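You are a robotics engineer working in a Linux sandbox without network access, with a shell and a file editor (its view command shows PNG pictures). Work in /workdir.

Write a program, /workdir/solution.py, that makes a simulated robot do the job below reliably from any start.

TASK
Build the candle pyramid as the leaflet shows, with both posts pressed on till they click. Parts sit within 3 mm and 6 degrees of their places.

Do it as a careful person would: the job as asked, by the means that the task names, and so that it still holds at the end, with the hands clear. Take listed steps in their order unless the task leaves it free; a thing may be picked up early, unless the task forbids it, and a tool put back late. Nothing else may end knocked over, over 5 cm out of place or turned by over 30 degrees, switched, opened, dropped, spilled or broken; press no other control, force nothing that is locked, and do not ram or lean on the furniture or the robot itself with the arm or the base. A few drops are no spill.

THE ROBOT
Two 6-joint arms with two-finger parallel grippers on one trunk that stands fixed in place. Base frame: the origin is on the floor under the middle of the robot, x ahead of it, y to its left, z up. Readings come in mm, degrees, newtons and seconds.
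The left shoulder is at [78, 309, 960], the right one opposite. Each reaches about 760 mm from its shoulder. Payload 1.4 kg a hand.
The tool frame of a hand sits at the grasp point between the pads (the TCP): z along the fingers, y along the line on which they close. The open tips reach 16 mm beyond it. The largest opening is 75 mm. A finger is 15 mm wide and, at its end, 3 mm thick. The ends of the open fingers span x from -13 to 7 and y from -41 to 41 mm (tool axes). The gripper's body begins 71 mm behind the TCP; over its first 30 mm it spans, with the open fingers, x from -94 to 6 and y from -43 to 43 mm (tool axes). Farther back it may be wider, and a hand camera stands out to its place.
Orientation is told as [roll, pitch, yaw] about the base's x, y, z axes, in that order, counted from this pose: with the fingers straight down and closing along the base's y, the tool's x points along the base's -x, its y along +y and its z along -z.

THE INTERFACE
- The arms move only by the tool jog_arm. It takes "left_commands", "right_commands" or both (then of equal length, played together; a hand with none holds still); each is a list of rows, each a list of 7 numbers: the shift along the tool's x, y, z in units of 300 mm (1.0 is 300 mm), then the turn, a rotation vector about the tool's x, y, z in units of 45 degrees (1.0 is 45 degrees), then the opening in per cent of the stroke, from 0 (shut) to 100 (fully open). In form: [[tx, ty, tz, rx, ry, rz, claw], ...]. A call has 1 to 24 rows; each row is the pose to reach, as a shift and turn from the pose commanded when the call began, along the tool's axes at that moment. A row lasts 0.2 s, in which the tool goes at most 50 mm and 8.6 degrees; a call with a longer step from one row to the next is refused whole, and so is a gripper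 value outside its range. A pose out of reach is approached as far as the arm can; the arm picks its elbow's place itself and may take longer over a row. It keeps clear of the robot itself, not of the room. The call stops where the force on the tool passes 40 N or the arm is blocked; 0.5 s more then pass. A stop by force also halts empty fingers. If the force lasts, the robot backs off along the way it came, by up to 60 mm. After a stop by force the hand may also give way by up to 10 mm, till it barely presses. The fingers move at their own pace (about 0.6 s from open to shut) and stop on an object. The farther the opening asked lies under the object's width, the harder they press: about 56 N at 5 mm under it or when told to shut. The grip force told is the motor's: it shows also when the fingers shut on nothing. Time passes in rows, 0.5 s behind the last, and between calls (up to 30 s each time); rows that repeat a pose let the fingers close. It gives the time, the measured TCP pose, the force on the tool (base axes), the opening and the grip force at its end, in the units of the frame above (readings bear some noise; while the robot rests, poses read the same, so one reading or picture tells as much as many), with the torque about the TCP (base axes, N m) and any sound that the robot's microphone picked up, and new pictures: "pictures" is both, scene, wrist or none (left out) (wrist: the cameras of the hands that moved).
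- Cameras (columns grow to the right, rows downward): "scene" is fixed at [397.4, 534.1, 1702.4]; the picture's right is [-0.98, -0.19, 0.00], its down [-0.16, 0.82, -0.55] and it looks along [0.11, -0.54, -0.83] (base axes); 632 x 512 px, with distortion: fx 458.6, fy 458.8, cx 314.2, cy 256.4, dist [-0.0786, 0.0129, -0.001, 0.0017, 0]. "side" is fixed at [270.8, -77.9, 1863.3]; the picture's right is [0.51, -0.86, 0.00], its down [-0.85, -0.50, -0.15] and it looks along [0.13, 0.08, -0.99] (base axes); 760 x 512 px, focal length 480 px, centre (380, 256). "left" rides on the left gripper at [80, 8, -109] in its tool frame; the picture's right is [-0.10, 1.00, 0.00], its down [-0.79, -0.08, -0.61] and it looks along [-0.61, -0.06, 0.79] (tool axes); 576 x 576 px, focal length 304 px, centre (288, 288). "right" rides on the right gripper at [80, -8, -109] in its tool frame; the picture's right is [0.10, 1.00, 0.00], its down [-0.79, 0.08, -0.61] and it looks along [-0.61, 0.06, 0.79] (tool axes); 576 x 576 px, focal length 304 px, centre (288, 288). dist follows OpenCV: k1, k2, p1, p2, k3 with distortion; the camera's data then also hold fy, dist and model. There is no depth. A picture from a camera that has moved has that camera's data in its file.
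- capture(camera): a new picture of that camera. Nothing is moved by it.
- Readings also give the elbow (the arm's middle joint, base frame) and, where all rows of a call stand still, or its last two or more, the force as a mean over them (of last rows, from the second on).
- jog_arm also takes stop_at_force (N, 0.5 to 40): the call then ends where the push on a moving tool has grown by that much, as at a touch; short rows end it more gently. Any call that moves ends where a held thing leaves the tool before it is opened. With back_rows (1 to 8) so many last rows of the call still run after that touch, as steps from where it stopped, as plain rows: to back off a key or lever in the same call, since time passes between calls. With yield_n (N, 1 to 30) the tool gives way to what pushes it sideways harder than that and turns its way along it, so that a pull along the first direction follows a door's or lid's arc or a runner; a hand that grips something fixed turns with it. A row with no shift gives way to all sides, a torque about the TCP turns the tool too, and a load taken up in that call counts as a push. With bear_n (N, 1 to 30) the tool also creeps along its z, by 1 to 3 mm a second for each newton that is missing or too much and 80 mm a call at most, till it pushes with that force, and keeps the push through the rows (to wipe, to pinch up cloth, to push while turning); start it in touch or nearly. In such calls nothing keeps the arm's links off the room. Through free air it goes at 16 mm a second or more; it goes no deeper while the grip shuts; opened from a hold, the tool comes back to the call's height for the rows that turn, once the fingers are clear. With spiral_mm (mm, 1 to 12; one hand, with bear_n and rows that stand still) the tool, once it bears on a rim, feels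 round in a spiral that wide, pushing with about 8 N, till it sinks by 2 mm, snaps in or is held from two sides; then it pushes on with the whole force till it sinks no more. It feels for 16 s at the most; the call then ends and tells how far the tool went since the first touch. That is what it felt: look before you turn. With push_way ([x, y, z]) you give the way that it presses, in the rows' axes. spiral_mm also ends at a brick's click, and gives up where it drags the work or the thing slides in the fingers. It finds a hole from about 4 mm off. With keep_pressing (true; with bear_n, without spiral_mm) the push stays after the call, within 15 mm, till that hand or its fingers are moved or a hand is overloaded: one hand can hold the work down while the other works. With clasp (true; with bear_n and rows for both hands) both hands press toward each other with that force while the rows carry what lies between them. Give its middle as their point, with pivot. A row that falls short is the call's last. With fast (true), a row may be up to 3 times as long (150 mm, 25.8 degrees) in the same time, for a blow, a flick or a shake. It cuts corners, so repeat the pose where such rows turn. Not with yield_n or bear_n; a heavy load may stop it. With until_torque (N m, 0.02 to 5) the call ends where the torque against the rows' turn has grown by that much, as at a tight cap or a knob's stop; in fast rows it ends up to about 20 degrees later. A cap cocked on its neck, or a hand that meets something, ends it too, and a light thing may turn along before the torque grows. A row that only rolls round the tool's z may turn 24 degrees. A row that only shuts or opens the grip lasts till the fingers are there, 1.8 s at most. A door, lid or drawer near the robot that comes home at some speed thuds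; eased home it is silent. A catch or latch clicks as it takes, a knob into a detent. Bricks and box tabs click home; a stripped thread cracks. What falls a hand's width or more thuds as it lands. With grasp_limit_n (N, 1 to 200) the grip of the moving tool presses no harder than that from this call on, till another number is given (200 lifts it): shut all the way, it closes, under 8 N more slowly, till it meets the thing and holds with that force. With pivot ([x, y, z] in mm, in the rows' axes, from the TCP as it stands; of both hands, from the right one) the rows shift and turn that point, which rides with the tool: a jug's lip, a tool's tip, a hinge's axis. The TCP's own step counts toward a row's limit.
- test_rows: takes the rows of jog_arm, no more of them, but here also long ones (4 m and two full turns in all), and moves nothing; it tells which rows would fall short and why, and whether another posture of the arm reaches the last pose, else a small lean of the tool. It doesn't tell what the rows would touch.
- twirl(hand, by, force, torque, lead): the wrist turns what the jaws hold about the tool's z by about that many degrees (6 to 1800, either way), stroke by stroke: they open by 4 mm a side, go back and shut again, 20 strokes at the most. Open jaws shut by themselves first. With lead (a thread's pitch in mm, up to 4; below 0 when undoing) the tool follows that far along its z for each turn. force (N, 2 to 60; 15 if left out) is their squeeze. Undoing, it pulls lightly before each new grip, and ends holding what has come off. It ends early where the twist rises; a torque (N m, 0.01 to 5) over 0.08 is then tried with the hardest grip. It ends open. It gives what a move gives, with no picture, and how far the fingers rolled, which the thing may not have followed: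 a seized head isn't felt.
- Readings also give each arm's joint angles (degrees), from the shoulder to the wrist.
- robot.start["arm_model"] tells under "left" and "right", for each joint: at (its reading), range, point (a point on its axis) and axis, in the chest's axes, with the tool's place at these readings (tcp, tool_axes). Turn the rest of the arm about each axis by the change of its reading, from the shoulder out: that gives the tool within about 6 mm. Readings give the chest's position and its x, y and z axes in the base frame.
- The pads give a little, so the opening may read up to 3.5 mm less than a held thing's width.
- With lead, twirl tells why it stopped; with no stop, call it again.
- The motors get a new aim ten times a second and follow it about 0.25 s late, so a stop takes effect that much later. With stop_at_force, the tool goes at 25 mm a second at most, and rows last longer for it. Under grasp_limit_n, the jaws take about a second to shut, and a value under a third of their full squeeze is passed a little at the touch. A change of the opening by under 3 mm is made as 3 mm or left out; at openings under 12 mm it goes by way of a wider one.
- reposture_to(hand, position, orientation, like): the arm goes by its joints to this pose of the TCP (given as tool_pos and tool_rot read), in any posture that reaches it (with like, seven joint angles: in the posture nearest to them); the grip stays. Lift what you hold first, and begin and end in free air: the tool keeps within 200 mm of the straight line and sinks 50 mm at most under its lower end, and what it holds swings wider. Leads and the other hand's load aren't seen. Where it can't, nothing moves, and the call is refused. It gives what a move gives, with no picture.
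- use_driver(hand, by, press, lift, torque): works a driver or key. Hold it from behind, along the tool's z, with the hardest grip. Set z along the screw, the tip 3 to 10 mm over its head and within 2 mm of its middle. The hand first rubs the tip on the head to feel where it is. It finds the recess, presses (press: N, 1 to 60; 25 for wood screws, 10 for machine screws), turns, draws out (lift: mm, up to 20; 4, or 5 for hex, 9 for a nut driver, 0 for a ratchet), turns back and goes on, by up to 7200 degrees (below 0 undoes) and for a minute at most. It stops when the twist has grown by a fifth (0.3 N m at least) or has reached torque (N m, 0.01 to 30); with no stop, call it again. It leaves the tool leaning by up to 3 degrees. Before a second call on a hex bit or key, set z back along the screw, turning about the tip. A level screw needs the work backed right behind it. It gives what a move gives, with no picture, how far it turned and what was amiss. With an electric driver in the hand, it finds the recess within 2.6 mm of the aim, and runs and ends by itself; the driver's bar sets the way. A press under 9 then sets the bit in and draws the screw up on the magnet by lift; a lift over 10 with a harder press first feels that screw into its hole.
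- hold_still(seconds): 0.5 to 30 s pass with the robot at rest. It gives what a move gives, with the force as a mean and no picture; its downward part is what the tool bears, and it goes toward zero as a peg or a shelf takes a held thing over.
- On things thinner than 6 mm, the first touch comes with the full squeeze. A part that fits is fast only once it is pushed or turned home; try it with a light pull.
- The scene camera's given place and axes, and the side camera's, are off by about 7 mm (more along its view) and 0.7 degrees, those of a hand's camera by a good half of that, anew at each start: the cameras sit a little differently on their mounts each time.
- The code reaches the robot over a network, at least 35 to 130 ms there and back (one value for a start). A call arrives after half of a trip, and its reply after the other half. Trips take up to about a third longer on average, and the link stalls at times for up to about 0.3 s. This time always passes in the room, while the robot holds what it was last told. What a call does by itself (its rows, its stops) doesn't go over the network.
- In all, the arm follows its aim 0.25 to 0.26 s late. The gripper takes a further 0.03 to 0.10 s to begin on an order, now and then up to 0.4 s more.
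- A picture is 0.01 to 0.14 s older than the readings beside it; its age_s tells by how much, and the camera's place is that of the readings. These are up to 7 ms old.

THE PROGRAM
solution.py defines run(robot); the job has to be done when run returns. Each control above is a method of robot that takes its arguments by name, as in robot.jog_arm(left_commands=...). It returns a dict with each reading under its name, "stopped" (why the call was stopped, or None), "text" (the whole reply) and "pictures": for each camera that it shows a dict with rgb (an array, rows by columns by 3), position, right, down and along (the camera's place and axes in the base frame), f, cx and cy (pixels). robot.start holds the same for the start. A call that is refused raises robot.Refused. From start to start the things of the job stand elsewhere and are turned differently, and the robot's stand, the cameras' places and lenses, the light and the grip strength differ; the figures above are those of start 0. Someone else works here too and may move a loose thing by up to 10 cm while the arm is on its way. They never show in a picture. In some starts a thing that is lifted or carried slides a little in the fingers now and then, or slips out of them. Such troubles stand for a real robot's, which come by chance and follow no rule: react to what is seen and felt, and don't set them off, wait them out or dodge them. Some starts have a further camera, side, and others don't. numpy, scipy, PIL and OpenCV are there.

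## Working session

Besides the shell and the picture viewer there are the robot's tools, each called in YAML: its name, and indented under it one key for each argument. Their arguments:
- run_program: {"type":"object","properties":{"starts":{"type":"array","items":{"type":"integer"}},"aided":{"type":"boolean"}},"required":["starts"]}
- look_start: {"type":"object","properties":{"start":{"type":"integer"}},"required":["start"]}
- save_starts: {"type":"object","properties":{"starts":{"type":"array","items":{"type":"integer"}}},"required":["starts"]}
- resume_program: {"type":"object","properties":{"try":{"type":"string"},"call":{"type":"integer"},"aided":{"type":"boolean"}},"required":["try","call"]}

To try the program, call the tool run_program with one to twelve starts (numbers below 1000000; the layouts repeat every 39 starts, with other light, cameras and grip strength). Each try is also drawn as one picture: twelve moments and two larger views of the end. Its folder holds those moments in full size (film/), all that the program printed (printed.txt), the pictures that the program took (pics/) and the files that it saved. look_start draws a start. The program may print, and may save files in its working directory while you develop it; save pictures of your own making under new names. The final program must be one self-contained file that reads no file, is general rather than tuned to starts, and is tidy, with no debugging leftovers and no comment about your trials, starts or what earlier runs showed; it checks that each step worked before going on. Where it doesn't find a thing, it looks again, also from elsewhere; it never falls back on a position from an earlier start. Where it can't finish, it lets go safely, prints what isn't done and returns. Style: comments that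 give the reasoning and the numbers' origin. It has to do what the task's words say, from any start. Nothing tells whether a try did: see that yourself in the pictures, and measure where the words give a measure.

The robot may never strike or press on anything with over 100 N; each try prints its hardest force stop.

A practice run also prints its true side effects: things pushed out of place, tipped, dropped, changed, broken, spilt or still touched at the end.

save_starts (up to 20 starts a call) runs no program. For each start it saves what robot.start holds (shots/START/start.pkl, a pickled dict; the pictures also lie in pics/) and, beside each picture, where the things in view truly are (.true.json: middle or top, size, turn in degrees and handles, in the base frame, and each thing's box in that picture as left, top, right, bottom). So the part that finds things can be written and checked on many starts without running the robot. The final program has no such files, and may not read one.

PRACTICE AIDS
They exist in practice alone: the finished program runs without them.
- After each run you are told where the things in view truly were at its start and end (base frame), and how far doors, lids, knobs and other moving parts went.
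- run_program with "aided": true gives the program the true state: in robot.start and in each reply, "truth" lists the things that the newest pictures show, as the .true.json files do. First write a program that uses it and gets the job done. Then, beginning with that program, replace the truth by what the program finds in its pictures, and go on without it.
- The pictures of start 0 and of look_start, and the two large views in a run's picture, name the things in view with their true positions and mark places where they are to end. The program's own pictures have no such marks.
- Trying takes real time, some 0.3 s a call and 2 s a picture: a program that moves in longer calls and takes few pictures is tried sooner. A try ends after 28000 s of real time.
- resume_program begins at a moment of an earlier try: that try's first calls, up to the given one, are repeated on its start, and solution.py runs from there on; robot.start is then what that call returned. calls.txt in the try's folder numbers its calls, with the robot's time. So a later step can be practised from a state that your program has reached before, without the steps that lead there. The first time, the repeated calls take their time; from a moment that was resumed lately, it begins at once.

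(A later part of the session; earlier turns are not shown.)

```bash
cd /workdir && wc -l src/* && ls runs | tail -20
```

```text
   77 src/10_poses.py
  235 src/20_arm.py
  208 src/30_shapes.py
  151 src/40_vision.py
  171 src/50_finding.py
  314 src/60_bench.py
  164 src/70_plan.py
  283 src/80_job.py
  180 src/90_run.py
 1783 total
025_start0
026_start0
027_start102
027_start103
027_start110
027_start115
027_start116
027_start79
027_start81
027_start84
027_start86
027_start89
027_start94
027_start97
028_start16
029_start16
030_start16
030_start18
030_start23
030_start37
```

```bash
cd /workdir && cat src/10_poses.py src/20_arm.py
```

```text
from contextlib import suppress
from copy import copy
from itertools import chain, islice, product

import cv2
import numpy as np
from scipy.ndimage import distance_transform_edt
from scipy.optimize import least_squares
from scipy.sparse.csgraph import dijkstra
from scipy.spatial.distance import cdist
from scipy.spatial.transform import Rotation

# --------------------------------------------------------------------------------------------
# Poses are 4 x 4 matrices in mm; angles are in degrees. Most helpers also take stacks of them.
# --------------------------------------------------------------------------------------------

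norm, inv = np.linalg.norm, np.linalg.inv


def shift(x=0.0, y=0.0, z=0.0):
    place = np.stack(np.broadcast_arrays(x, y, z), -1)
    pose = np.tile(np.eye(4), place.shape[:-1] + (1, 1))
    pose[..., :3, 3] = place
    return pose


def turn(axis, degrees):
    i, j = {"x": (1, 2), "y": (2, 0), "z": (0, 1)}[axis]
    angle = np.radians(degrees)
    pose = np.tile(np.eye(4), np.shape(angle) + (1, 1))
    pose[..., i, i] = pose[..., j, j] = np.cos(angle)
    pose[..., j, i], pose[..., i, j] = np.sin(angle), -np.sin(angle)
    return pose


def carry(pose, points):
    """Points given in the frame of a pose, in the frame that the pose is given in."""
    return np.asarray(points) @ np.swapaxes(pose[..., :3, :3], -1, -2) + (
        pose[..., None, :3, 3] if pose.ndim > 2 else pose[:3, 3])


def nudged(pose, step, centre):
    """The pose after a shift (step[:3]) and a turn (rotation vector step[3:]) about a centre."""
    move = shift(*(centre + step[:3]))
    move[:3, :3] = Rotation.from_rotvec(step[3:], degrees=True).as_matrix()
    return move @ shift(*-centre) @ pose


def gap(start, end, centre):
    """The step that nudged() needs to get from one pose to another."""
    move = end @ inv(start)
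    return np.r_[carry(move, centre) - centre,
                 Rotation.from_matrix(move[:3, :3]).as_rotvec(degrees=True)]


def bearing(vector):
    return np.degrees(np.arctan2(vector[..., 1], vector[..., 0]))


def lean(pose):
    """Angle between a pose's z axis and the vertical."""
    return np.degrees(np.arccos(np.clip(pose[..., 2, 2], -1, 1)))


def circle(radius, count, height=0.0):
    angle = np.arange(count) * 2 * np.pi / count
    return np.c_[radius * np.cos(angle), radius * np.sin(angle), np.full(count, height)]


FINGERS_DOWN = turn("y", 180)


def hand_pose(place, yaw, tilt):
    """A tool pose whose fingers close level and point ahead of straight down by tilt."""
    return shift(*place) @ turn("z", yaw) @ turn("y", -np.asarray(tilt)) @ FINGERS_DOWN


# --------------------------------------------------------------------------------------------
# The arms
# --------------------------------------------------------------------------------------------

# Link lengths and joint ranges are those of robot.start["arm_model"]; the ranges are cut by the
# few degrees that an aim has to lie ahead of a joint, and so that the elbow never locks straight.
WRIST_TO_TOOL = turn("y", 90) @ shift(44, 0, 166.3)
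UPPER_ARM, FOREARM = 264.0, np.hypot(245, 60)
LOWEST = np.array([-140, -80, 30, -84, 7, -113])
HIGHEST = np.array([165, 110, 168, 84, 173, 113])
# Per joint, in degrees: how far the aim must lead before friction lets the link go, and how far
# the motor, whose angle is what is read, runs ahead of the link in the gears' play.
FRICTION = np.array([0.5, 1.35, 1.1, 1.2, 0.92, 0.75])
BALANCE = np.array([0, -0.15, -0.4, 0, 0, 0])  # the middle of that band, against the arm's weight
PLAY = np.array([0.25, 0.08, 0.04, 0.06, 0.06, 0.08])
SAG = np.array([0.7, 0.35, 0.45])  # degrees that the lifting joints give with the arm stretched out
STIFFNESS = np.array([80, 80, 80, 10, 10, 10])  # N m per radian, from torque readings against lead
STROKE = 75.0
# One stage of a run-in, about 8.5 mm down, and the joints that steer it: shoulder and wrist.
RUN_IN = np.array([0, 1.1, 0, -0.8, 0.6, 0.4])
SHOULDER, PLUMB, STEERING, TURNING = np.array([[0, 1, 0, 0, 0, 0], [0, 1, 0, 1, 0, 0],
                                               [0, 1, 0, 1, 1, 0], [0, 1, 0, 1, 1, 1]])


class Hitch(Exception):
    """A step did not work as planned; the caller may look again and try anew."""


def links(sign, q):
    """Poses of the elbow, the wrist and the tool; sign is 1 for the left arm, -1 for the right."""
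    q = np.moveaxis(np.asarray(q, float), -1, 0)
    elbow = (shift(60, 300 * sign, 960) @ turn("z", -sign * q[0]) @ shift(20) @ turn("y", q[1])
             @ shift(z=UPPER_ARM) @ turn("y", q[2] - 90))
    wrist = elbow @ shift(245, 0, 60) @ turn("y", q[3])
    tool = wrist @ shift(74) @ turn("z", sign * (q[4] - 90)) @ turn("x", -sign * q[5])
    return elbow, wrist, tool @ WRIST_TO_TOOL


def angles(sign, tool):
    """The inverse of links(). A pose that is too far away yields a straight elbow."""
    flange = tool @ inv(WRIST_TO_TOOL)
    centre = flange[..., :3, 3] - [60, 300 * sign, 960]
    swing = bearing(centre)
    flange = turn("z", -swing) @ flange
    pitch = np.arctan2(-flange[..., 2, 0], flange[..., 0, 0])
    sweep = np.degrees(np.arcsin(np.clip(flange[..., 1, 0], -1, 1)))
    rest = turn("z", -sweep) @ turn("y", -np.degrees(pitch)) @ flange
    roll = np.degrees(np.arctan2(rest[..., 2, 1], rest[..., 1, 1]))
    out = np.hypot(centre[..., 0], centre[..., 1]) - 20 - 74 * np.cos(pitch)
    up = centre[..., 2] + 74 * np.sin(pitch)
    bend = np.arccos(np.clip(
        (out ** 2 + up ** 2 - UPPER_ARM ** 2 - FOREARM ** 2) / (2 * UPPER_ARM * FOREARM), -1, 1))
    shoulder = np.degrees(np.arctan2(out, up) - np.arctan2(FOREARM * np.sin(bend),
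                                                           UPPER_ARM + FOREARM * np.cos(bend)))
    elbow = np.degrees(bend + np.arctan2(60, 245))
    return np.stack([-sign * swing, shoulder, elbow, np.degrees(pitch) - shoulder - elbow + 90,
                     90 + sign * sweep, -sign * roll], -1)


def joint_errors(flaws, q):
    """How far the links truly stand from their readings: six zero errors, and a sag of the three
    lifting joints that grows with the reach of the weight they carry."""
    upper, fore, hand = np.moveaxis(np.radians(np.cumsum(q[..., 1:4], -1) - [0, 90, 90]), -1, 0)
    hand = np.cos(hand) * (74 + 70 * np.sin(np.radians(q[..., 4])))
    fore = 1.25 * (245 * np.cos(fore) + 60 * np.sin(fore)) + hand
    upper = 1.6 * UPPER_ARM * np.sin(upper) + fore
    errors = flaws[:6] + np.zeros_like(q)
    errors[..., 1:4] += flaws[6:9] * np.stack([upper / 800, fore / 400, hand / 150], -1)
    return errors


class Arm:
    """One arm. Poses are true ones, as far as the calibration knows; q holds the links' angles as
    the robot counts them, and aim the angles that the motors were last told."""

    def __init__(self, robot, side):
        self.robot, self.side = robot, side
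        self.sign = 1 if side == "left" else -1
        self.flaws, self.trunk = np.r_[np.zeros(6), SAG], np.eye(4)
        self.grey = np.array([0.05, -0.12])  # the table's usual hue, till it has been measured
        self.claw, self.sounds = 100.0, ""
        self.load = self.hold = self.grip = None  # what is held, how, and its pose in the tool frame
        self.note(robot.start, lost=True)
        self.mount = self.given_mount = (inv(links(self.sign, self.aim)[2])
                                         @ camera_pose(robot.start["pictures"][side]))

    def note(self, reply, lost=False):
        """Takes in the readings. After a stop the robot's aim is lost; it lies near the pose."""
        roll, pitch, yaw = reply[self.side + "_tool_rot"]
        self.note_pose(shift(*reply[self.side + "_tool_pos"]) @ turn("z", yaw) @ turn("y", pitch)
                       @ turn("x", roll) @ FINGERS_DOWN, lost)
        self.width = reply[self.side + "_width"]
        self.sounds += reply.get("heard", "")

    def note_pose(self, read, lost=False):
        motors = angles(self.sign, read)
        if lost:
            self.aim = motors
        self.q = motors - PLAY * np.tanh((self.aim - motors) / 0.4)

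    @property
    def tool(self):
        return self.links(self.q)[2]

    def links(self, q):
        return [self.trunk @ link for link in links(self.sign, q + joint_errors(self.flaws, q))]

    def angles(self, tool):
        """Angles that put the tool at a pose, and whether the joints allow them."""
        true = angles(self.sign, inv(self.trunk) @ tool)
        q = true - joint_errors(self.flaws, true - joint_errors(self.flaws, true))
        return q, ((q > LOWEST) & (q < HIGHEST)).all(-1) & (true[..., 2] > 20)

    def send(self, aims, **options):
        """Plays joint aims as rows, each counted from the aim at the start of its call."""
        for first in range(0, len(aims), 24):
            batch = np.array(aims[first:first + 24])
            steps = inv(links(self.sign, self.aim)[2]) @ links(self.sign, batch)[2]
            turns = Rotation.from_matrix(steps[:, :3, :3]).as_rotvec(degrees=True)
            rows = np.c_[steps[:, :3, 3] / 300, turns / 45, np.full(len(batch), self.claw)]
            try:
                reply = self.robot.jog_arm(**{self.side + "_commands": rows.tolist()}, **options)
            except self.robot.Refused as refusal:
                raise Hitch(f"the {self.side} arm refused a move: {refusal}") from refusal
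            self.aim = batch[-1]
            trouble = reply["stopped"] or ("out of reach" in reply["text"] and "out of reach")
            self.note(reply, lost=bool(trouble))
            if trouble:
                raise Hitch(f"the {self.side} arm stopped: {trouble}")

    def rows_between(self, start, end, pace):
        """Steps of at most pace mm; a degree counts as 5.5 mm, as in a row's limits. A long move
        starts and ends gently, so that the soft arm does not swing."""
        count = 1
        while True:
            parts = np.linspace(0, 1, count + 1)[:, None]
            path = start + (end - start) * (parts if count < 5 else np.sin(parts * np.pi / 2) ** 2)
            tools = links(self.sign, path)[2]
            steps = inv(tools[:-1]) @ tools[1:]
            longest = max(norm(steps[:, :3, 3], axis=1).max(), 5.5 * np.degrees(
                Rotation.from_matrix(steps[:, :3, :3]).magnitude()).max())
            if longest <= pace:
                return list(path[1:])
            count = max(count + 1, int(count * longest / pace))

    def follow(self, path, pace=40, rest=0):
        """Moves the links through a list of angles, good to a few mm. Each joint's aim runs ahead
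        by most of its friction; a slow move first waits for the joints that have to turn back."""
        aims, last, lead = [self.aim], self.q, self.aim - self.q
        for q in path:
            way = np.sign(q - last) * (abs(q - last) > 0.1)
            needed = 0.8 * way * FRICTION + BALANCE
            lead, before = np.where(way * (needed - lead) > 0, needed, lead), lead
            if pace < 20 and len(aims) == 1 and abs(lead - before).max() > 0.6:
                aims += self.rows_between(self.aim, last + lead, 40)
                aims.append(aims[-1])
            aims += self.rows_between(aims[-1], q + lead, pace)
            last = q
        self.send(aims[1:] + aims[-1:] * rest)

    def line(self, goal):
        """Angles along the straight way to a pose, about 15 mm apart."""
        start = self.tool
        step = gap(start, goal, start[:3, 3])
        count = 1 + int(max(norm(step[:3]) / 15, norm(step[3:]) / 6))
        q = self.angles(np.array([nudged(start, step * part, start[:3, 3])
                                  for part in np.arange(1, count + 1) / count]))[0]
        # The planned limits leave a reserve, of which a correction may use a part.
        if (q < LOWEST - 3).any() or (q > HIGHEST + 3).any():
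            raise Hitch(f"the {self.side} arm cannot reach along a line")
        return q

    def slide(self, goal, pace=10):
        self.follow(self.line(goal), pace)

    def relax(self):
        """Takes the strain off whatever the hand is holding."""
        self.send(self.rows_between(self.aim, self.q + BALANCE, 25))

    def rates(self, point):
        """Shift of a point (tool frame) and turn of the tool per degree of each joint."""
        tools = self.links(self.q + np.eye(7, 6, -1) / 100)[2]
        return np.transpose([gap(tools[0], t, carry(tools[0], point)) * 100 for t in tools[1:]])

    def before(self, goal, stages, steering=STEERING):
        """The posture from which so many stages of descend() lead to a pose."""
        return self.angles(goal)[0] - stages * RUN_IN * steering

    def wind_up(self, goal, stages, steering):
        self.slide(self.links(self.before(goal, stages, steering))[2], 12)

    def descend(self, goal, point, stages=1, steering=STEERING, newtons=0):
        """Takes the next of the stages that bring a point (tool frame) to its place at a goal pose.

        A joint that turns back has to cross its friction band, whose width is known only to some
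        mm at the tool, while one that goes on keeps its lead and follows within about 1 mm. So as
        few joints as possible steer, each in one direction, and the others are left at rest."""
        weights = np.array([1, 1, 1, 0, 0, 1.2 * steering[5]])  # a degree of yaw is 1.2 mm at a post
        rates = weights[:, None] * self.rates(point) * steering
        error = weights * gap(self.tool, goal, carry(self.tool, point))
        step = np.linalg.solve(rates.T @ rates + 0.06 * np.eye(6), rates.T @ error) / stages
        way = np.sign(step) * (abs(step) > 0.08)
        taut = way * (self.aim - self.q - BALANCE) / FRICTION
        lead = way * FRICTION * np.where((taut > 0.4) & (taut < 1.7), (1 + taut) / 2, 1) + BALANCE
        self.send(np.linspace(self.aim, self.q + step + lead + self.strain(point, newtons), 5)[1:])

    def strain(self, point, newtons):
        """The leads with which a point (tool frame) pushes straight down. The joints are springs of
        unlike stiffness: an aim straight below would fold the wrist and shove the work away."""
        return np.degrees(np.degrees(-newtons * self.rates(point)[2] / 1000) / STIFFNESS)

    def press(self, point, newtons):
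        """Pushes down for half a second. The robot ends a hard push as blocked, which does no harm."""
        rest = self.q + self.strain(point, 2)
        ramp = self.rows_between(rest, self.q + self.strain(point, newtons), 42)
        with suppress(Hitch):
            self.send([rest, *ramp, ramp[-1], ramp[-1], *ramp[-2::-1], rest])

    def set_width(self, width):
        self.claw = float(np.clip(width / STROKE * 100, 0, 100))
        self.send([self.aim])

    def squeeze(self, newtons):
        self.claw = 0.0
        self.send([self.aim] * 2, grasp_limit_n=newtons)


def camera_pose(picture):
    """The camera's pose: x to the picture's right, y down it, z along the view."""
    pose = shift(*picture["position"])
    pose[:3, :3] = Rotation.from_matrix(
        np.transpose([picture["right"], picture["down"], picture["along"]])).as_matrix()
    return pose
```

```bash
cd /workdir && cat src/30_shapes.py src/40_vision.py
```

```text
# --------------------------------------------------------------------------------------------
# The things' shapes. Sizes are in mm, measured by fitting these outlines to calibrated pictures.
# --------------------------------------------------------------------------------------------

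TABLE, TRAY = 740.0, 749.0
# The slab that the arms stand on overhangs the table. Its size is as test_rows tells it.
SLAB_FRONT, SLAB_LEVELS = 160.0, np.array([795.0, 857.0])


def slab_distance(points):
    x, _, z = np.moveaxis(points, -1, 0)
    return np.hypot(np.maximum(x - SLAB_FRONT, 0), z - np.clip(z, *SLAB_LEVELS))


def behind_slab(points, eyes, margin):
    """Which sight lines pass through the slab, or within a margin before it."""
    ways = eyes - points
    parts = np.clip((SLAB_LEVELS - points[..., 2:]) / (ways[..., 2:] + 1e-9), 0, 1)
    return (points[..., :1] + parts * ways[..., :1] < SLAB_FRONT + margin).any(-1) & (
        points[..., 2] < SLAB_LEVELS[1])


def lathe(*profile, at=(0, 0), rims=(), drawn=True):
    """A turned piece: (radius, height) from the bottom up. Rims are further circles that show,
    such as a bore's mouth. A piece that is not drawn only hides things and is kept clear of."""
    return np.array(profile, float), np.array([*at, 0.0]), rims, drawn


class Kind:
    """A shape, with its z axis up and its origin under it, prepared for drawing its outline.

    marks are heights on the axis around which, out to about patch, the thing shows a colour.
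    rests are the leans at which it may lie, each with the origin's height over the ground."""

    def __init__(self, name, pieces, colour=None, marks=(), patch=6, rests=((0, 0),), block=None,
                 period=0):
        self.name, self.colour, self.marks, self.patch, self.rests = name, colour, marks, patch, rests
        self.period = period  # degrees after which the shape repeats about z; 0 if it is round
        cones, flanks, creases = [], [], []
        for profile, at, rims, drawn in pieces:
            for (r0, z0), (r1, z1) in zip(profile, profile[1:]):
                if z1 > z0:
                    slope = (r1 - r0) / (z1 - z0)
                    cones.append((*at[:2], z0, z1, r0, slope))
                    count = drawn * int((z1 - z0) ** 0.75 * 0.8 + 0.3)
                    flanks += [(*at[:2], z0 + rise, r0 + slope * rise, slope)
                               for rise in (np.arange(count) + 0.5) * (z1 - z0) / max(count, 1)]
            sides = np.diff(np.r_[[[0, profile[0, 1]]], profile, [[0, profile[-1, 1]]]], axis=0)
            normals = sides[:, ::-1] * [1, -1] / norm(sides, axis=1)[:, None]
            if drawn:
                creases += [self.crease(at, *corner, *normals[i:i + 2])
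                            for i, corner in enumerate(profile)]
            creases += [self.crease(at, *rim, (0, 1), (0, -1)) for rim in rims]
        if block:
            creases += self.block_edges(np.array(block, float))
        self.cones, self.flanks = np.array(cones), np.reshape(flanks, (-1, 5))
        self.creases = np.concatenate(creases) if creases else np.zeros((0, 4, 3))
        self.height = self.cones[:, 3].max()
        self.radii = self.cones[:, 4] + np.maximum(
            self.cones[:, 5] * (self.cones[:, 3] - self.cones[:, 2]), 0)
        self.radius = (norm(self.cones[:, :2], axis=1) + self.radii).max()
        # Points all over the surface, to keep a carried thing clear of others.
        self.skin = np.concatenate([
            circle(radius, 6 + int(radius / 2.5), z) + (x, y, 0) for x, y, z0, z1, r0, slope in cones
            for z in np.linspace(z0, z1, 2 + int((z1 - z0) / 20))
            for radius in np.arange(r0 + slope * (z - z0), 0, -25)])

    @staticmethod
    def crease(at, radius, height, below, above):
        """Points of a circle, each with its tangent and the normals of the faces that meet there."""
        out, up = circle(1, int(10 * np.sqrt(radius))), np.array([0, 0, 1.0])
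        return np.stack([at + radius * out + height * up, np.cross(up, out),
                         below[0] * out + below[1] * up, above[0] * out + above[1] * up], 1)

    @staticmethod
    def block_edges(size):
        edges, axes = [], np.eye(3)
        for i, j, k in ((0, 1, 2), (1, 2, 0), (2, 0, 1)):
            for a, b in ((1, 1), (1, -1), (-1, 1), (-1, -1)):
                middle = (a * axes[j] + b * axes[k] + axes[2]) * size / 2
                edges.append([(middle + axes[i] * size * part, axes[i] * a * b, a * axes[j], b * axes[k])
                              for part in np.linspace(-0.45, 0.45, int(size[i] ** 0.65))])
        return edges

    def outline(self, eye):
        """Points and tangents of the edges that face an eye: creases and the cones' contours."""
        points, tangents, first, second = np.swapaxes(self.creases, 0, 1)
        faces = ((eye - points) * first).sum(1) > 0, ((eye - points) * second).sum(1) > 0
        convex = (np.cross(first, second) * tangents).sum(1) * np.where(self.period == 180, 0, 1) <= 1e-9
        sharp = (first * second).sum(1) < 0.85
        keep = (faces[0] ^ faces[1]) & convex | faces[0] & faces[1] & sharp
        toward = eye - self.flanks[:, :3]
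        radius, slope = self.flanks[:, 3:4], self.flanks[:, 4:5]
        cosine = (radius + slope * toward[:, 2:]) / norm(toward[:, :2], axis=1, keepdims=True)
        grazed = abs(cosine[:, 0]) < 1
        points, tangents = [points[keep]], [tangents[keep]]
        for side in (-1, 1):
            angle = np.radians(bearing(toward)) + side * np.arccos(np.clip(cosine[:, 0], -1, 1))
            out = np.c_[np.cos(angle), np.sin(angle), 0 * angle]
            points.append((self.flanks[:, :3] + radius * out)[grazed])
            tangents.append((slope * out + [0, 0, 1])[grazed])
        return np.concatenate(points), np.concatenate(tangents)


RINGS = [(70, 55), (70, -55), (-70, 55), (-70, -55)]
POST_PEGS = [(0, 70), (0, -70)]
SINGER_PEGS = circle(33, 3)[:, :2]

BASE = Kind("base", [
    lathe((108, 6), (108, 18.7), (105, 22)),
    lathe((15.7, 22), (15.7, 27.5), (2.9, 27.5), (2.9, 40.4), (1.3, 42)),
    *[lathe((15.55, 22), (15.55, 30), at=at, rims=[(12.3, 30)]) for at in RINGS],
    *[lathe((4, 22), (4, 34.5), (2.5, 36), at=at) for at in POST_PEGS]],
    "brass", marks=[27], patch=13, period=180)
CUP = Kind("cup", [lathe((10.3, 0), (10.3, 9), (17, 11), (17, 13), (9.6, 13), (9.6, 27.3),
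                         rims=[(8, 27.3)])],
           "brass", marks=[13], patch=14, rests=[(0, 0), (54, 8.3), (115, 20.2), (28, 4.8)])
SINGER = Kind("singer", [lathe((9.5, 0), (8.8, 28.5), (5, 33.5), (6.8, 37.5), (6.4, 43.5), (8.4, 43.5),
                               (8.4, 44.6), (5.9, 44.6), (5.9, 51.8), rims=[(8.8, 28.5)])],
              "red", marks=[6, 18], patch=9, rests=[(0, 0), (90, 9.5), (60, 8.2)])
CANDLE = Kind("candle", [lathe((7, 0), (7, 62.5), (2, 72.7)), lathe((1, 72), (1, 78), drawn=False)],
              "brass", marks=[24, 40, 56], rests=[(0, 0), (90, 7)])
TURNTABLE = Kind("turntable", [
    lathe((50, 1.5), (50, 6.6)), lathe((8.8, 6.6), (8.8, 39.6), rims=[(6.8, 39.6)]),
    *[lathe((2.7, 6.6), (2.7, 14.7), (1.7, 15.7), at=at) for at in SINGER_PEGS]],
    "green", marks=[6], patch=40, period=120)
POST = Kind("post", [lathe((9.9, 0), (9.9, 32), (7.5, 35.5), (9.9, 40.5), (7.5, 46.5), (9.9, 50.2),
                           (9.9, 150.3), (3.85, 150.3), (3.85, 167), (1.9, 170))],
            "wood", marks=[60, 90, 120, 145], rests=[(0, 0), (90, 9.9)])
BAR = Kind("bar", [
    lathe((7.3, 13.5), (7.3, 18), rims=[(5.8, 18)]),
    *[lathe((11.5, 0), (11.5, 13.5), at=(0, y), drawn=False, rims=[(4.15, 13.5)] * (abs(y) == 70))
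      for y in (-76, -70, -52, -35, -17, 0, 17, 35, 52, 70, 76)]],
    "brass", marks=[17], block=(24, 172, 13.5), period=180)
SPINDLE = Kind("spindle", [lathe((2.35, 0), (2.35, 150), (6.8, 150), (6.8, 165.8), (2.2, 165.8),
                                 (2.2, 178.5), (1.1, 180.5))],
               "brass", marks=[158], rests=[(0, 0), (88, 2.4)])
FAN = Kind("fan", [lathe((13.7, 11.5), (13.7, 17.3), (8.6, 20.2), (8.6, 35.3), (4.9, 39.6)),
                   lathe((83, 0), (83, 11), drawn=False)], "red", marks=[18, 30], patch=10)
# Candles and the spindle come standing in wooden holders, which stay on the trays.
HOLDERS = {CANDLE: Kind("holder", [lathe((12, 0), (12, 14), drawn=False)]),
           SPINDLE: Kind("holder", [lathe((10.5, 0), (10.5, 40), drawn=False)])}


class Thing:
    def __init__(self, kind, pose):
        self.kind, self.pose = kind, pose
        self.score, self.seen = 0.0, 0  # from the last fit
        self.host = self.seat = None  # once built in: the thing that it sits on, and where

    def middle(self):
        return carry(self.pose, (0, 0, self.kind.height / 2))

    def extent(self):
        return np.hypot(self.kind.radius, self.kind.height / 2)

    def hides(self, points, eye):
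        """Which points' sight lines cut one of the cones, shrunk so that its own edges stay."""
        lengths = norm(eye - points, axis=1, keepdims=True)
        way = (eye - points) / lengths
        close = norm(np.cross(self.middle() - points, way), axis=1) < self.extent()
        if close.any():
            x, y, z0, z1, r0, slope = self.kind.cones.T
            px, py, pz = carry(inv(self.pose), points[close]).T[..., None]
            dx, dy, dz = (way[close] @ self.pose[:3, :3] + 1e-9).T[..., None]
            ends = (z0 + 0.1 - pz) / dz, (z1 - 0.1 - pz) / dz
            enter = np.maximum(np.minimum(*ends), 0.3)
            leave = np.minimum(np.maximum(*ends), lengths[close])
            px, py, r, dr = px - x, py - y, r0 - 0.35 + slope * (pz - z0), slope * dz
            a, b, c = dx * dx + dy * dy - dr * dr, px * dx + py * dy - r * dr, px * px + py * py - r * r
            inside = [(a * s + 2 * b) * s + c < 0
                      for s in (enter, leave, np.clip(-b / (a + 1e-12), enter, leave))]
            close[close] = (np.any(inside, 0) & (leave > enter)).any(1)
        return close

    def distance(self, points):
        """From points to the thing, its cones taken as cylinders; negative inside."""
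        x, y, z0, z1 = self.kind.cones.T[:4]
        px, py, pz = carry(inv(self.pose), points).T[..., None]
        out, beyond = np.hypot(px - x, py - y) - self.kind.radii, np.maximum(z0 - pz, pz - z1)
        return (np.hypot(np.maximum(out, 0), np.maximum(beyond, 0))
                + np.minimum(np.maximum(out, beyond), 0)).min(1)


def hand_spheres(width):
    """Groups of spheres (x, y, z, radius) that fill the hand, in the tool frame: two fingers, the
    body, the wrist and the camera on its stalk. The fingers were measured in side views."""
    finger = []
    for z in (14.5, 9, 2, -7, -18, -31, -46, -62):
        back, radius = [np.interp(z, (-62, -50, -10, 16), sizes)
                        for sizes in ((-90, -66, -30, -7), (13, 12.2, 3.7, 1.5))]
        finger += [(x, width / 2 + radius, z, radius)
                   for x in np.linspace(back + radius, 7 - radius, 4)]
    body = [(x, y, -85, 20) for x in (-77, -44, -11) for y in (-27, 0, 27)]
    wrist = [(-44, 0, z, 32) for z in (-115, -145, -175)]
    camera = [(x, 0, -122, 7) for x in (0, 15, 30, 45, 60)] + [(87, 0, -118, 24)]
    return [np.array(group) for group in (finger, np.multiply(finger, (1, -1, 1, 1)), body, wrist, camera)]


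def arm_spheres(arm, q, width):
    """The hand's groups and the forearm in the base frame, for one set of angles or a stack."""
    elbow, wrist, tool = arm.links(q)
    forearm = np.array([(x, 0, min(x, 60), 42) for x in (0, 50, 100, 150, 200, 245)])
    frames = [tool] * 5 + [elbow, wrist]
    groups = hand_spheres(width) + [forearm, np.array([(35, 0, 0, 40), (74, 0, 0, 42)])]
    return [(carry(frame, group[:, :3]), group[:, 3]) for frame, group in zip(frames, groups)]


# --------------------------------------------------------------------------------------------
# Pictures, and fitting outlines to them
# --------------------------------------------------------------------------------------------

def sample(image, pixels):
    """Values between the pixels of an image that is stored in thousandths."""
    return cv2.remap(image, pixels.astype(np.float32), None, cv2.INTER_LINEAR,
                     borderMode=cv2.BORDER_REPLICATE) * np.float32(1e-3)


class Picture:
    """A hand camera's picture. Its pose starts as the arm's calibration has it."""

    def __init__(self, arm, raw, arms):
        self.arm, self.focal = arm, raw["f"]
        self.centre = np.array([raw["cx"], raw["cy"]]) - 0.5
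        self.postures = {each: (each.q.copy(), each.width) for each in arms}
        # The square root evens out the contrast of edges in light and in shadow.
        tone = cv2.GaussianBlur(np.sqrt(raw["rgb"].astype(np.float32) + 4), (0, 0), 0.6)
        across, down = (cv2.Sobel(tone, -1, *order) / 8 for order in ((1, 0), (0, 1)))
        # Edge strength with its doubled direction, so that both polarities count alike.
        grain = cv2.GaussianBlur(np.dstack([(across ** 2 - down ** 2).sum(2),
                                            (2 * across * down).sum(2)]), (0, 0), 0.8)
        grain /= norm(grain, axis=2, keepdims=True) + 0.06
        self.tone, self.grain = np.int16(1000 * tone), np.int16(1000 * grain)
        self.refresh()

    def reckoned(self):
        return self.arm.links(self.postures[self.arm][0])[2] @ self.arm.mount

    def refresh(self):
        """Takes over the latest calibration, and masks what the arms cover."""
        self.pose = self.reckoned()
        self.masked = np.zeros(self.tone.shape[:2], np.uint8)
        for arm, posture in self.postures.items():
            for centres, radii in arm_spheres(arm, *posture)[:4 if arm is self.arm else None]:
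                corners = (centres[:, None] + (1.25 * radii + 1.2)[:, None, None]
                           * (circle(1, 8) @ self.pose[:3, :3].T)).reshape(-1, 3)
                pixels, depths = self.project(corners)
                if (depths > 15).sum() > 2:
                    hull = cv2.convexHull(pixels[depths > 15].round().astype(np.int32))
                    cv2.fillConvexPoly(self.masked, hull, 1)

    def project(self, points):
        local = (points - self.pose[:3, 3]) @ self.pose[:3, :3]
        return local[..., :2] / np.maximum(local[..., 2:], 1) * self.focal + self.centre, local[..., 2]

    def shows(self, points, things=()):
        pixels, depths = self.project(points)
        shown = (depths > 30) & ((pixels > 4) & (pixels < len(self.tone) - 5)).all(1)
        shown[shown] = self.masked[tuple(pixels[shown].round().astype(int).T[::-1])] == 0
        shown &= ~behind_slab(points, self.pose[:3, 3], 6)
        for thing in things:
            shown[shown] = ~thing.hides(points[shown], self.pose[:3, 3])
        return shown

    def edges(self, thing, others):
        """A thing's visible edge points: places, pixels, normals in the picture, and the rates at
        which a shift in space moves them along these normals."""
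        eye = self.pose[:3, 3]
        points, tangents = thing.kind.outline(carry(inv(thing.pose), eye))
        points, tangents = carry(thing.pose, points), tangents @ thing.pose[:3, :3].T
        way = (thing.middle() - eye) / norm(thing.middle() - eye)
        shown = self.shows(points, [thing] + [
            other for other in others if other is not thing
            and norm(np.cross(other.middle() - eye, way)) < other.extent() + thing.extent()])
        points, tangents = points[shown], tangents[shown]
        pixels, depths = self.project(points)
        planes = np.cross(points - eye, tangents)
        planes /= norm(planes @ self.pose[:3, :2], axis=1, keepdims=True) + 1e-9
        return points, pixels, planes @ self.pose[:3, :2], planes * self.focal / depths[:, None]

    def search(self, pixels, normals, spread):
        """For each point the offset of the likeliest edge along its normal, and its weight."""
        offsets = np.arange(-int(5 * spread + 4), int(5 * spread + 5)) / 2
        line = pixels[:, None] + normals[:, None] * offsets[:, None]
        sideways = normals[:, None, ::-1] * [1, -1]
        tones = sum(sample(self.tone, line + side * sideways) for side in (-1, 0, 1)) / 3
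        slopes = norm(tones[:, 3:] - tones[:, :-3], axis=2) / 1.5
        before, slope, after = slopes[:, :-2], slopes[:, 1:-1], slopes[:, 2:]
        peak = (slope >= before) & (slope > after)
        places = offsets[2:-3] + 0.25 + 0.25 * peak * (before - after) / np.minimum(
            before - 2 * slope + after, -1e-6)
        best = np.arange(len(pixels)), (peak * slope * np.exp(-0.5 * (places / spread) ** 2)).argmax(1)
        strength = (peak * slope)[best] ** 2
        return places[best], strength / (strength + 0.25)


def fit(pictures, things, movers, others, spreads=(3, 2, 1.5, 1, 1)):
    """Moves things and cameras till the things' outlines lie on the pictures' edges.

    Each mover is (members, frame, sigmas): its members move as one, and sigmas say how far it may
    be off along and about the frame's axes. Each thing is told how many points of its outline
    were seen, and as its score the share of them that meet an edge: 0.5 to 0.8 in a true fit."""
    prior = np.concatenate([sigmas for _, _, sigmas in movers]).astype(float) ** -2
    frames, total = [frame for _, frame, _ in movers], np.zeros(len(prior))
    for spread in spreads:
        rows, offsets, weights, owners = [], [], [], []
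        for picture in pictures:
            for number, thing in enumerate(things):
                points, pixels, normals, rates = picture.edges(thing, others)
                if len(points):
                    offset, weight = picture.search(pixels, normals, spread)
                    rows.append(np.hstack([
                        ((thing in members) - (picture in members)) * np.c_[
                            rates @ frame[:3, :3],
                            np.radians(np.cross(points - frame[:3, 3], rates)) @ frame[:3, :3]]
                        for (members, _, _), frame in zip(movers, frames)]))
                    offsets, weights, owners = [*offsets, offset], [*weights, weight], [
                        *owners, np.full(len(points), number)]
        if not rows:
            for thing in things:
                thing.score, thing.seen = 0.0, 0
            return
        rows, offsets, weights, owners = map(np.concatenate, (rows, offsets, weights, owners))
        step = np.zeros(len(prior))
        for _ in range(5):
            trust = weights / (1 + ((offsets - rows @ step) / (0.4 * spread)) ** 2) / spread ** 2
            step = np.linalg.solve(rows.T @ (rows * trust[:, None]) + np.diag(prior),
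                                   rows.T @ (trust * offsets) - prior * total)
        total += step
        for index, (members, _, _) in enumerate(movers):
            moved = frames[index] @ nudged(np.eye(4), step[6 * index:6 * index + 6], np.zeros(3))
            for member in members:
                member.pose = moved @ inv(frames[index]) @ member.pose
            frames[index] = moved
    hits = weights * (abs(offsets - rows @ step) < 0.8)
    for number, thing in enumerate(things):
        thing.seen = (owners == number).sum()
        thing.score = hits[owners == number].sum() / (thing.seen + 10)


def snap(pictures, thing, others, steps=8, levels=(0,)):
    """Shifts a thing over the ground to where its outline best meets edges of the same direction.
    This reaches farther than fit(). Returns the mean agreement."""
    views = [(picture, *picture.edges(thing, others)[1:]) for picture in pictures]
    nearest = min(norm(picture.pose[:3, 3] - thing.middle()) for picture in pictures)
    shifts = np.arange(-steps, steps + 1) * nearest / 180
    grid = np.stack(np.meshgrid(shifts, shifts, levels), -1).reshape(-1, 3)
    votes, count = np.zeros(len(grid)), 10
    for picture, pixels, normals, _ in views:
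        if len(pixels):
            moves = picture.project(thing.middle() + grid)[0] - picture.project(thing.middle())[0]
            doubled = np.c_[normals[:, 0] ** 2 - normals[:, 1] ** 2, 2 * normals.prod(1)]
            votes += np.maximum((sample(picture.grain, pixels + moves[:, None]) * doubled).sum(2), 0).sum(1)
            count += len(pixels)
    best = np.argmax(votes - 1e-3 * norm(grid, axis=1))
    thing.pose = shift(*grid[best]) @ thing.pose
    return votes[best] / count
```

```bash
cd /workdir && cat src/50_finding.py
```

```text
# --------------------------------------------------------------------------------------------
# Calibrating, and finding things
# --------------------------------------------------------------------------------------------

# Middle and half width of each material in (log red/green, log blue/green), the table being grey.
COLOURS = {"brass": ((0.32, -0.88), (0.34, 0.5)), "red": ((1.2, 0.0), (0.55, 0.35)),
           "green": ((-0.5, -0.3), (0.36, 0.25)), "wood": ((0.36, -0.27), (0.2, 0.18)),
           "grey": ((0.0, 0.0), (0.12, 0.12))}
GROUND_LEVEL = (TABLE + TRAY) / 2
GROUND = np.stack(np.broadcast_arrays(*np.ogrid[130:780:3, -620:620:3], GROUND_LEVEL), -1)


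def hues(picture, points):
    tones = picture.tone[tuple(picture.project(points)[0].round().astype(int).T[::-1])]
    rgb = (tones / 1000) ** 2 - 3
    return np.log(rgb[:, ::2] / rgb[:, 1:2])


def balance_colours(arm, pictures, base):
    """Takes the bare table around the base as the camera's grey."""
    points = carry(base.pose, circle(BASE.radius + 14, 120))
    arm.grey = np.median(np.concatenate(
        [hues(each, points[each.shows(points, [base])]) for each in pictures if each.arm is arm]), 0)


def votes(pictures, points, colour, things=()):
    """For each point, how many pictures show the colour there, and how many show the point."""
    middle, width = COLOURS[colour]
    ayes, views = np.zeros((2, len(points)))
    for picture in pictures:
        shown = picture.shows(points, things)
        if shown.any():
            views += shown
            ayes[shown] += norm((hues(picture, points[shown]) - picture.arm.grey - middle) / width, axis=1) < 1
    return ayes, views


def find_mount(arm, pictures):
    """Corrects the camera's place on the hand by where it sees the open fingers' tips. In the
    brightest of several pictures the fingers alone stay dark."""
    left, top, zoom = 130, 200, 4
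    tone = np.max([each.tone[top:top + 130, left:-left].mean(2) for each in pictures], 0)
    tone = cv2.resize(tone, None, fx=zoom, fy=zoom, interpolation=cv2.INTER_CUBIC)
    dark = tone < np.percentile(tone, (5, 60)) @ (0.6, 0.4)
    _, labels, stats, _ = cv2.connectedComponentsWithStats(dark.astype(np.uint8))
    tips = []
    for label in 1 + np.argsort(-stats[1:, cv2.CC_STAT_AREA])[:2]:
        blob = np.argwhere(labels == label)[:, ::-1]
        tips.append(list((blob[blob[:, 1] < blob[:, 1].min() + 3 * zoom].mean(0) + 0.5) / zoom - 0.5))
    tips = (np.array(sorted(tips)) + (left, top) - pictures[0].centre) / pictures[0].focal

    def misses(step):
        local = carry(inv(shift(*step) @ arm.given_mount), [(5.5, -39.3, 15.3), (5.5, 39.3, 15.3)])
        return (local[:, :2] / local[:, 2:] - tips).ravel()
    arm.mount = shift(*least_squares(misses, np.zeros(3)).x) @ arm.given_mount


def calibrate(arms, sightings, base):
    """Fits the joints' errors, the trunk's pose and the base's place to the poses in which the
    cameras saw the base. The table is level, and its height is TABLE, by definition.
    Returns each sighting's misfit, in units of its expected error."""
    mounts, start = [arm.mount for arm in arms], base.pose
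    # Expected values and their spread. The task tells of 2 to 6 degrees in all at the hand, and of
    # 0.4 degrees for a camera; the arms' weight leans the trunk by about a degree.
    usual = np.r_[[*np.zeros(6), *SAG, 0, 0, 0] * 2, 0, 0, 0, 0, -0.9, 0, 0, 0, 0]
    sigmas = np.r_[[*[3] * 6, *[0.4] * 6] * 2, 30, 30, 8, 0.3, 0.4, 3, 200, 200, 30]
    typical = angles(1, hand_pose(([250, 250, 450, 450], [100, 400, 100, 400], 790), 0, 10))

    def misses(values):
        trunk = nudged(np.eye(4), values[24:30], np.array([0, 0, 960]))
        for arm, mount, own in zip(arms, mounts, values[:24].reshape(2, 12)):
            arm.flaws, arm.trunk = own[:9], trunk
            arm.mount = nudged(mount, np.r_[0, 0, 0, own[9:]], np.zeros(3))
        base.pose = shift(*values[-3:-1]) @ start @ turn("z", values[-1])
        # A sighting is good to about 0.7 mm and 0.15 degrees, the gears' play included.
        errors = np.ravel([gap(picture.reckoned() @ seen, base.pose, base.pose[:3, 3])
                           / ([0.7] * 3 + [0.15] * 3) for picture, seen in sightings])
        # The fingertips lie within some mm of their readings; this ties the frame to the robot's.
        strays = [(arm.links(typical)[2] - links(arm.sign, typical)[2])[:, :2, 3] for arm in arms]
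        return np.r_[errors / (1 + (errors / 3) ** 2) ** 0.25, np.ravel(strays) / 8,
                     (values - usual) / sigmas]
    best = least_squares(misses, usual, x_scale=sigmas).x
    return norm(misses(best)[:6 * len(sightings)].reshape(-1, 6), axis=1) / np.sqrt(6)


def rest_poses(kind, rest, place):
    """The ways in which a thing may lie in one of its rests with its marks over a place."""
    tilt, rise = rest
    yaws = np.arange(0, 360, 15) if tilt else np.arange(0, kind.period or 1, 340 / kind.radius)
    poses = turn("z", yaws) @ turn("y", tilt)
    poses[:, :3, 3] = place - carry(poses, [(0, 0, np.mean(kind.marks))])[:, 0]
    poses[:, 2, 3] = place[2] + rise
    return poses


def resting(thing, across=6, up=2, tilt=None):
    """The mover for a thing that rests on the ground; one that stands is close to level."""
    tilt = tilt or (1.5 if lean(thing.pose) < 5 else 12)
    return [thing], shift(*thing.middle()), (across, across, up, tilt, tilt, 10)


def candidates(pictures, kind, ground):
    """Places on the ground, best first, over which the pictures agree on the kind's colour."""
    blobs = []
    for marks in [kind.marks] + [[rise] for tilt, rise in kind.rests if tilt > 85 and kind is not CUP]:
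        ayes, views = np.mean([votes(pictures, ground.reshape(-1, 3) + (0, 0, mark), kind.colour)
                               for mark in marks], 0)
        share = (ayes / (views + 0.5)).reshape(GROUND.shape[:2])
        # A patch of the right size stands out from its surroundings; a cloth of that colour doesn't.
        blobs.append(cv2.GaussianBlur(share, (0, 0), kind.patch / 5)
                     - cv2.GaussianBlur(share, (0, 0), kind.patch * 0.8))
    share = blobs[0] if len(blobs) == 1 else np.maximum(blobs[0], 0.8 * blobs[1])
    peaks = (share == cv2.dilate(share, np.ones((11, 11)))) & (share > 0.04)
    return ground[peaks][np.argsort(-share[peaks])]


def sight_base(picture, guess=None):
    """The base's pose as one picture shows it, though the camera may be 7 degrees off."""
    best = Thing(BASE, None)
    for place in candidates([picture], BASE, GROUND)[:10] if guess is None else [None]:
        tries = [Thing(BASE, pose) for pose in ([guess] if place is None else
                                                rest_poses(BASE, (0, -4.5), place)[::4])]
        for thing in sorted(tries, key=lambda thing: -snap([picture], thing, []))[:2]:
            fit([picture], [thing], [resting(thing, 30, 30, 6)], [], (8, 6, 5, 4, 3, 2, 1.5, 1, 1))
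            thing.score *= min(thing.seen / 350, 1)
            best = max(best, thing, key=lambda thing: thing.score)
        if best.score > 0.55:
            break
    return best


def plausible(pictures, thing, others):
    """1 if a thing shows its colour and has table or tray around it, as folds of cloth have not."""
    patch = np.concatenate([circle(thing.kind.patch, 12, mark) for mark in thing.kind.marks])
    ayes, views = votes(pictures, carry(thing.pose, patch), thing.kind.colour, others)
    around = circle(thing.extent() + 10, 24, GROUND_LEVEL) + thing.middle() * (1, 1, 0)
    bare, seen = np.sum([votes(pictures, around, colour, [thing, *others]) for colour in ("grey", "wood")], (0, 2))
    return min(ayes.sum() / (views.sum() + 1) / 0.2, 1) * min((2 * bare + 4) / (seen + 4) / 0.75, 1) ** 2


def refine(pictures, thing, others):
    """Fits a resting thing to pictures whose cameras may each be a little off."""
    pictures = [copy(picture) for picture in pictures]
    cameras = [([each], each.pose, (1, 1, 0.5, 0.1, 0.1, 0.1)) for each in pictures] * (len(pictures) > 1)
    fit(pictures, [thing], [resting(thing), *cameras], others)


def nearest(pictures, point, others):
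    """The four closest pictures that show a point."""
    return sorted((each for each in pictures if each.shows(point[None], others)[0]),
                  key=lambda each: norm(each.pose[:3, 3] - point))[:4]


def recognise(pictures, kind, place, others):
    """The best reading of what the nearest pictures show at a place as a thing of this kind."""
    pictures = nearest(pictures, place + (0, 0, np.mean(kind.marks)), others)
    best = Thing(kind, shift(*place))
    for rest in kind.rests if pictures else []:
        tries = [Thing(kind, pose) for pose in rest_poses(kind, rest, place)]
        hiding = others + [Thing(HOLDERS[kind], shift(*place[:2], TRAY))
                           for _ in range(kind in HOLDERS and not rest[0])]
        levels = TABLE - GROUND_LEVEL, TRAY - GROUND_LEVEL
        for thing in sorted(tries, key=lambda thing: -snap(pictures, thing, hiding, 7, levels))[:3]:
            refine(pictures, thing, hiding)
            thing.score *= min(thing.seen / 150, 1) * plausible(pictures, thing, hiding)
            best = max(best, thing, key=lambda thing: thing.score)
        if best.score > 0.55 and not rest[0]:
            break
    return best
```

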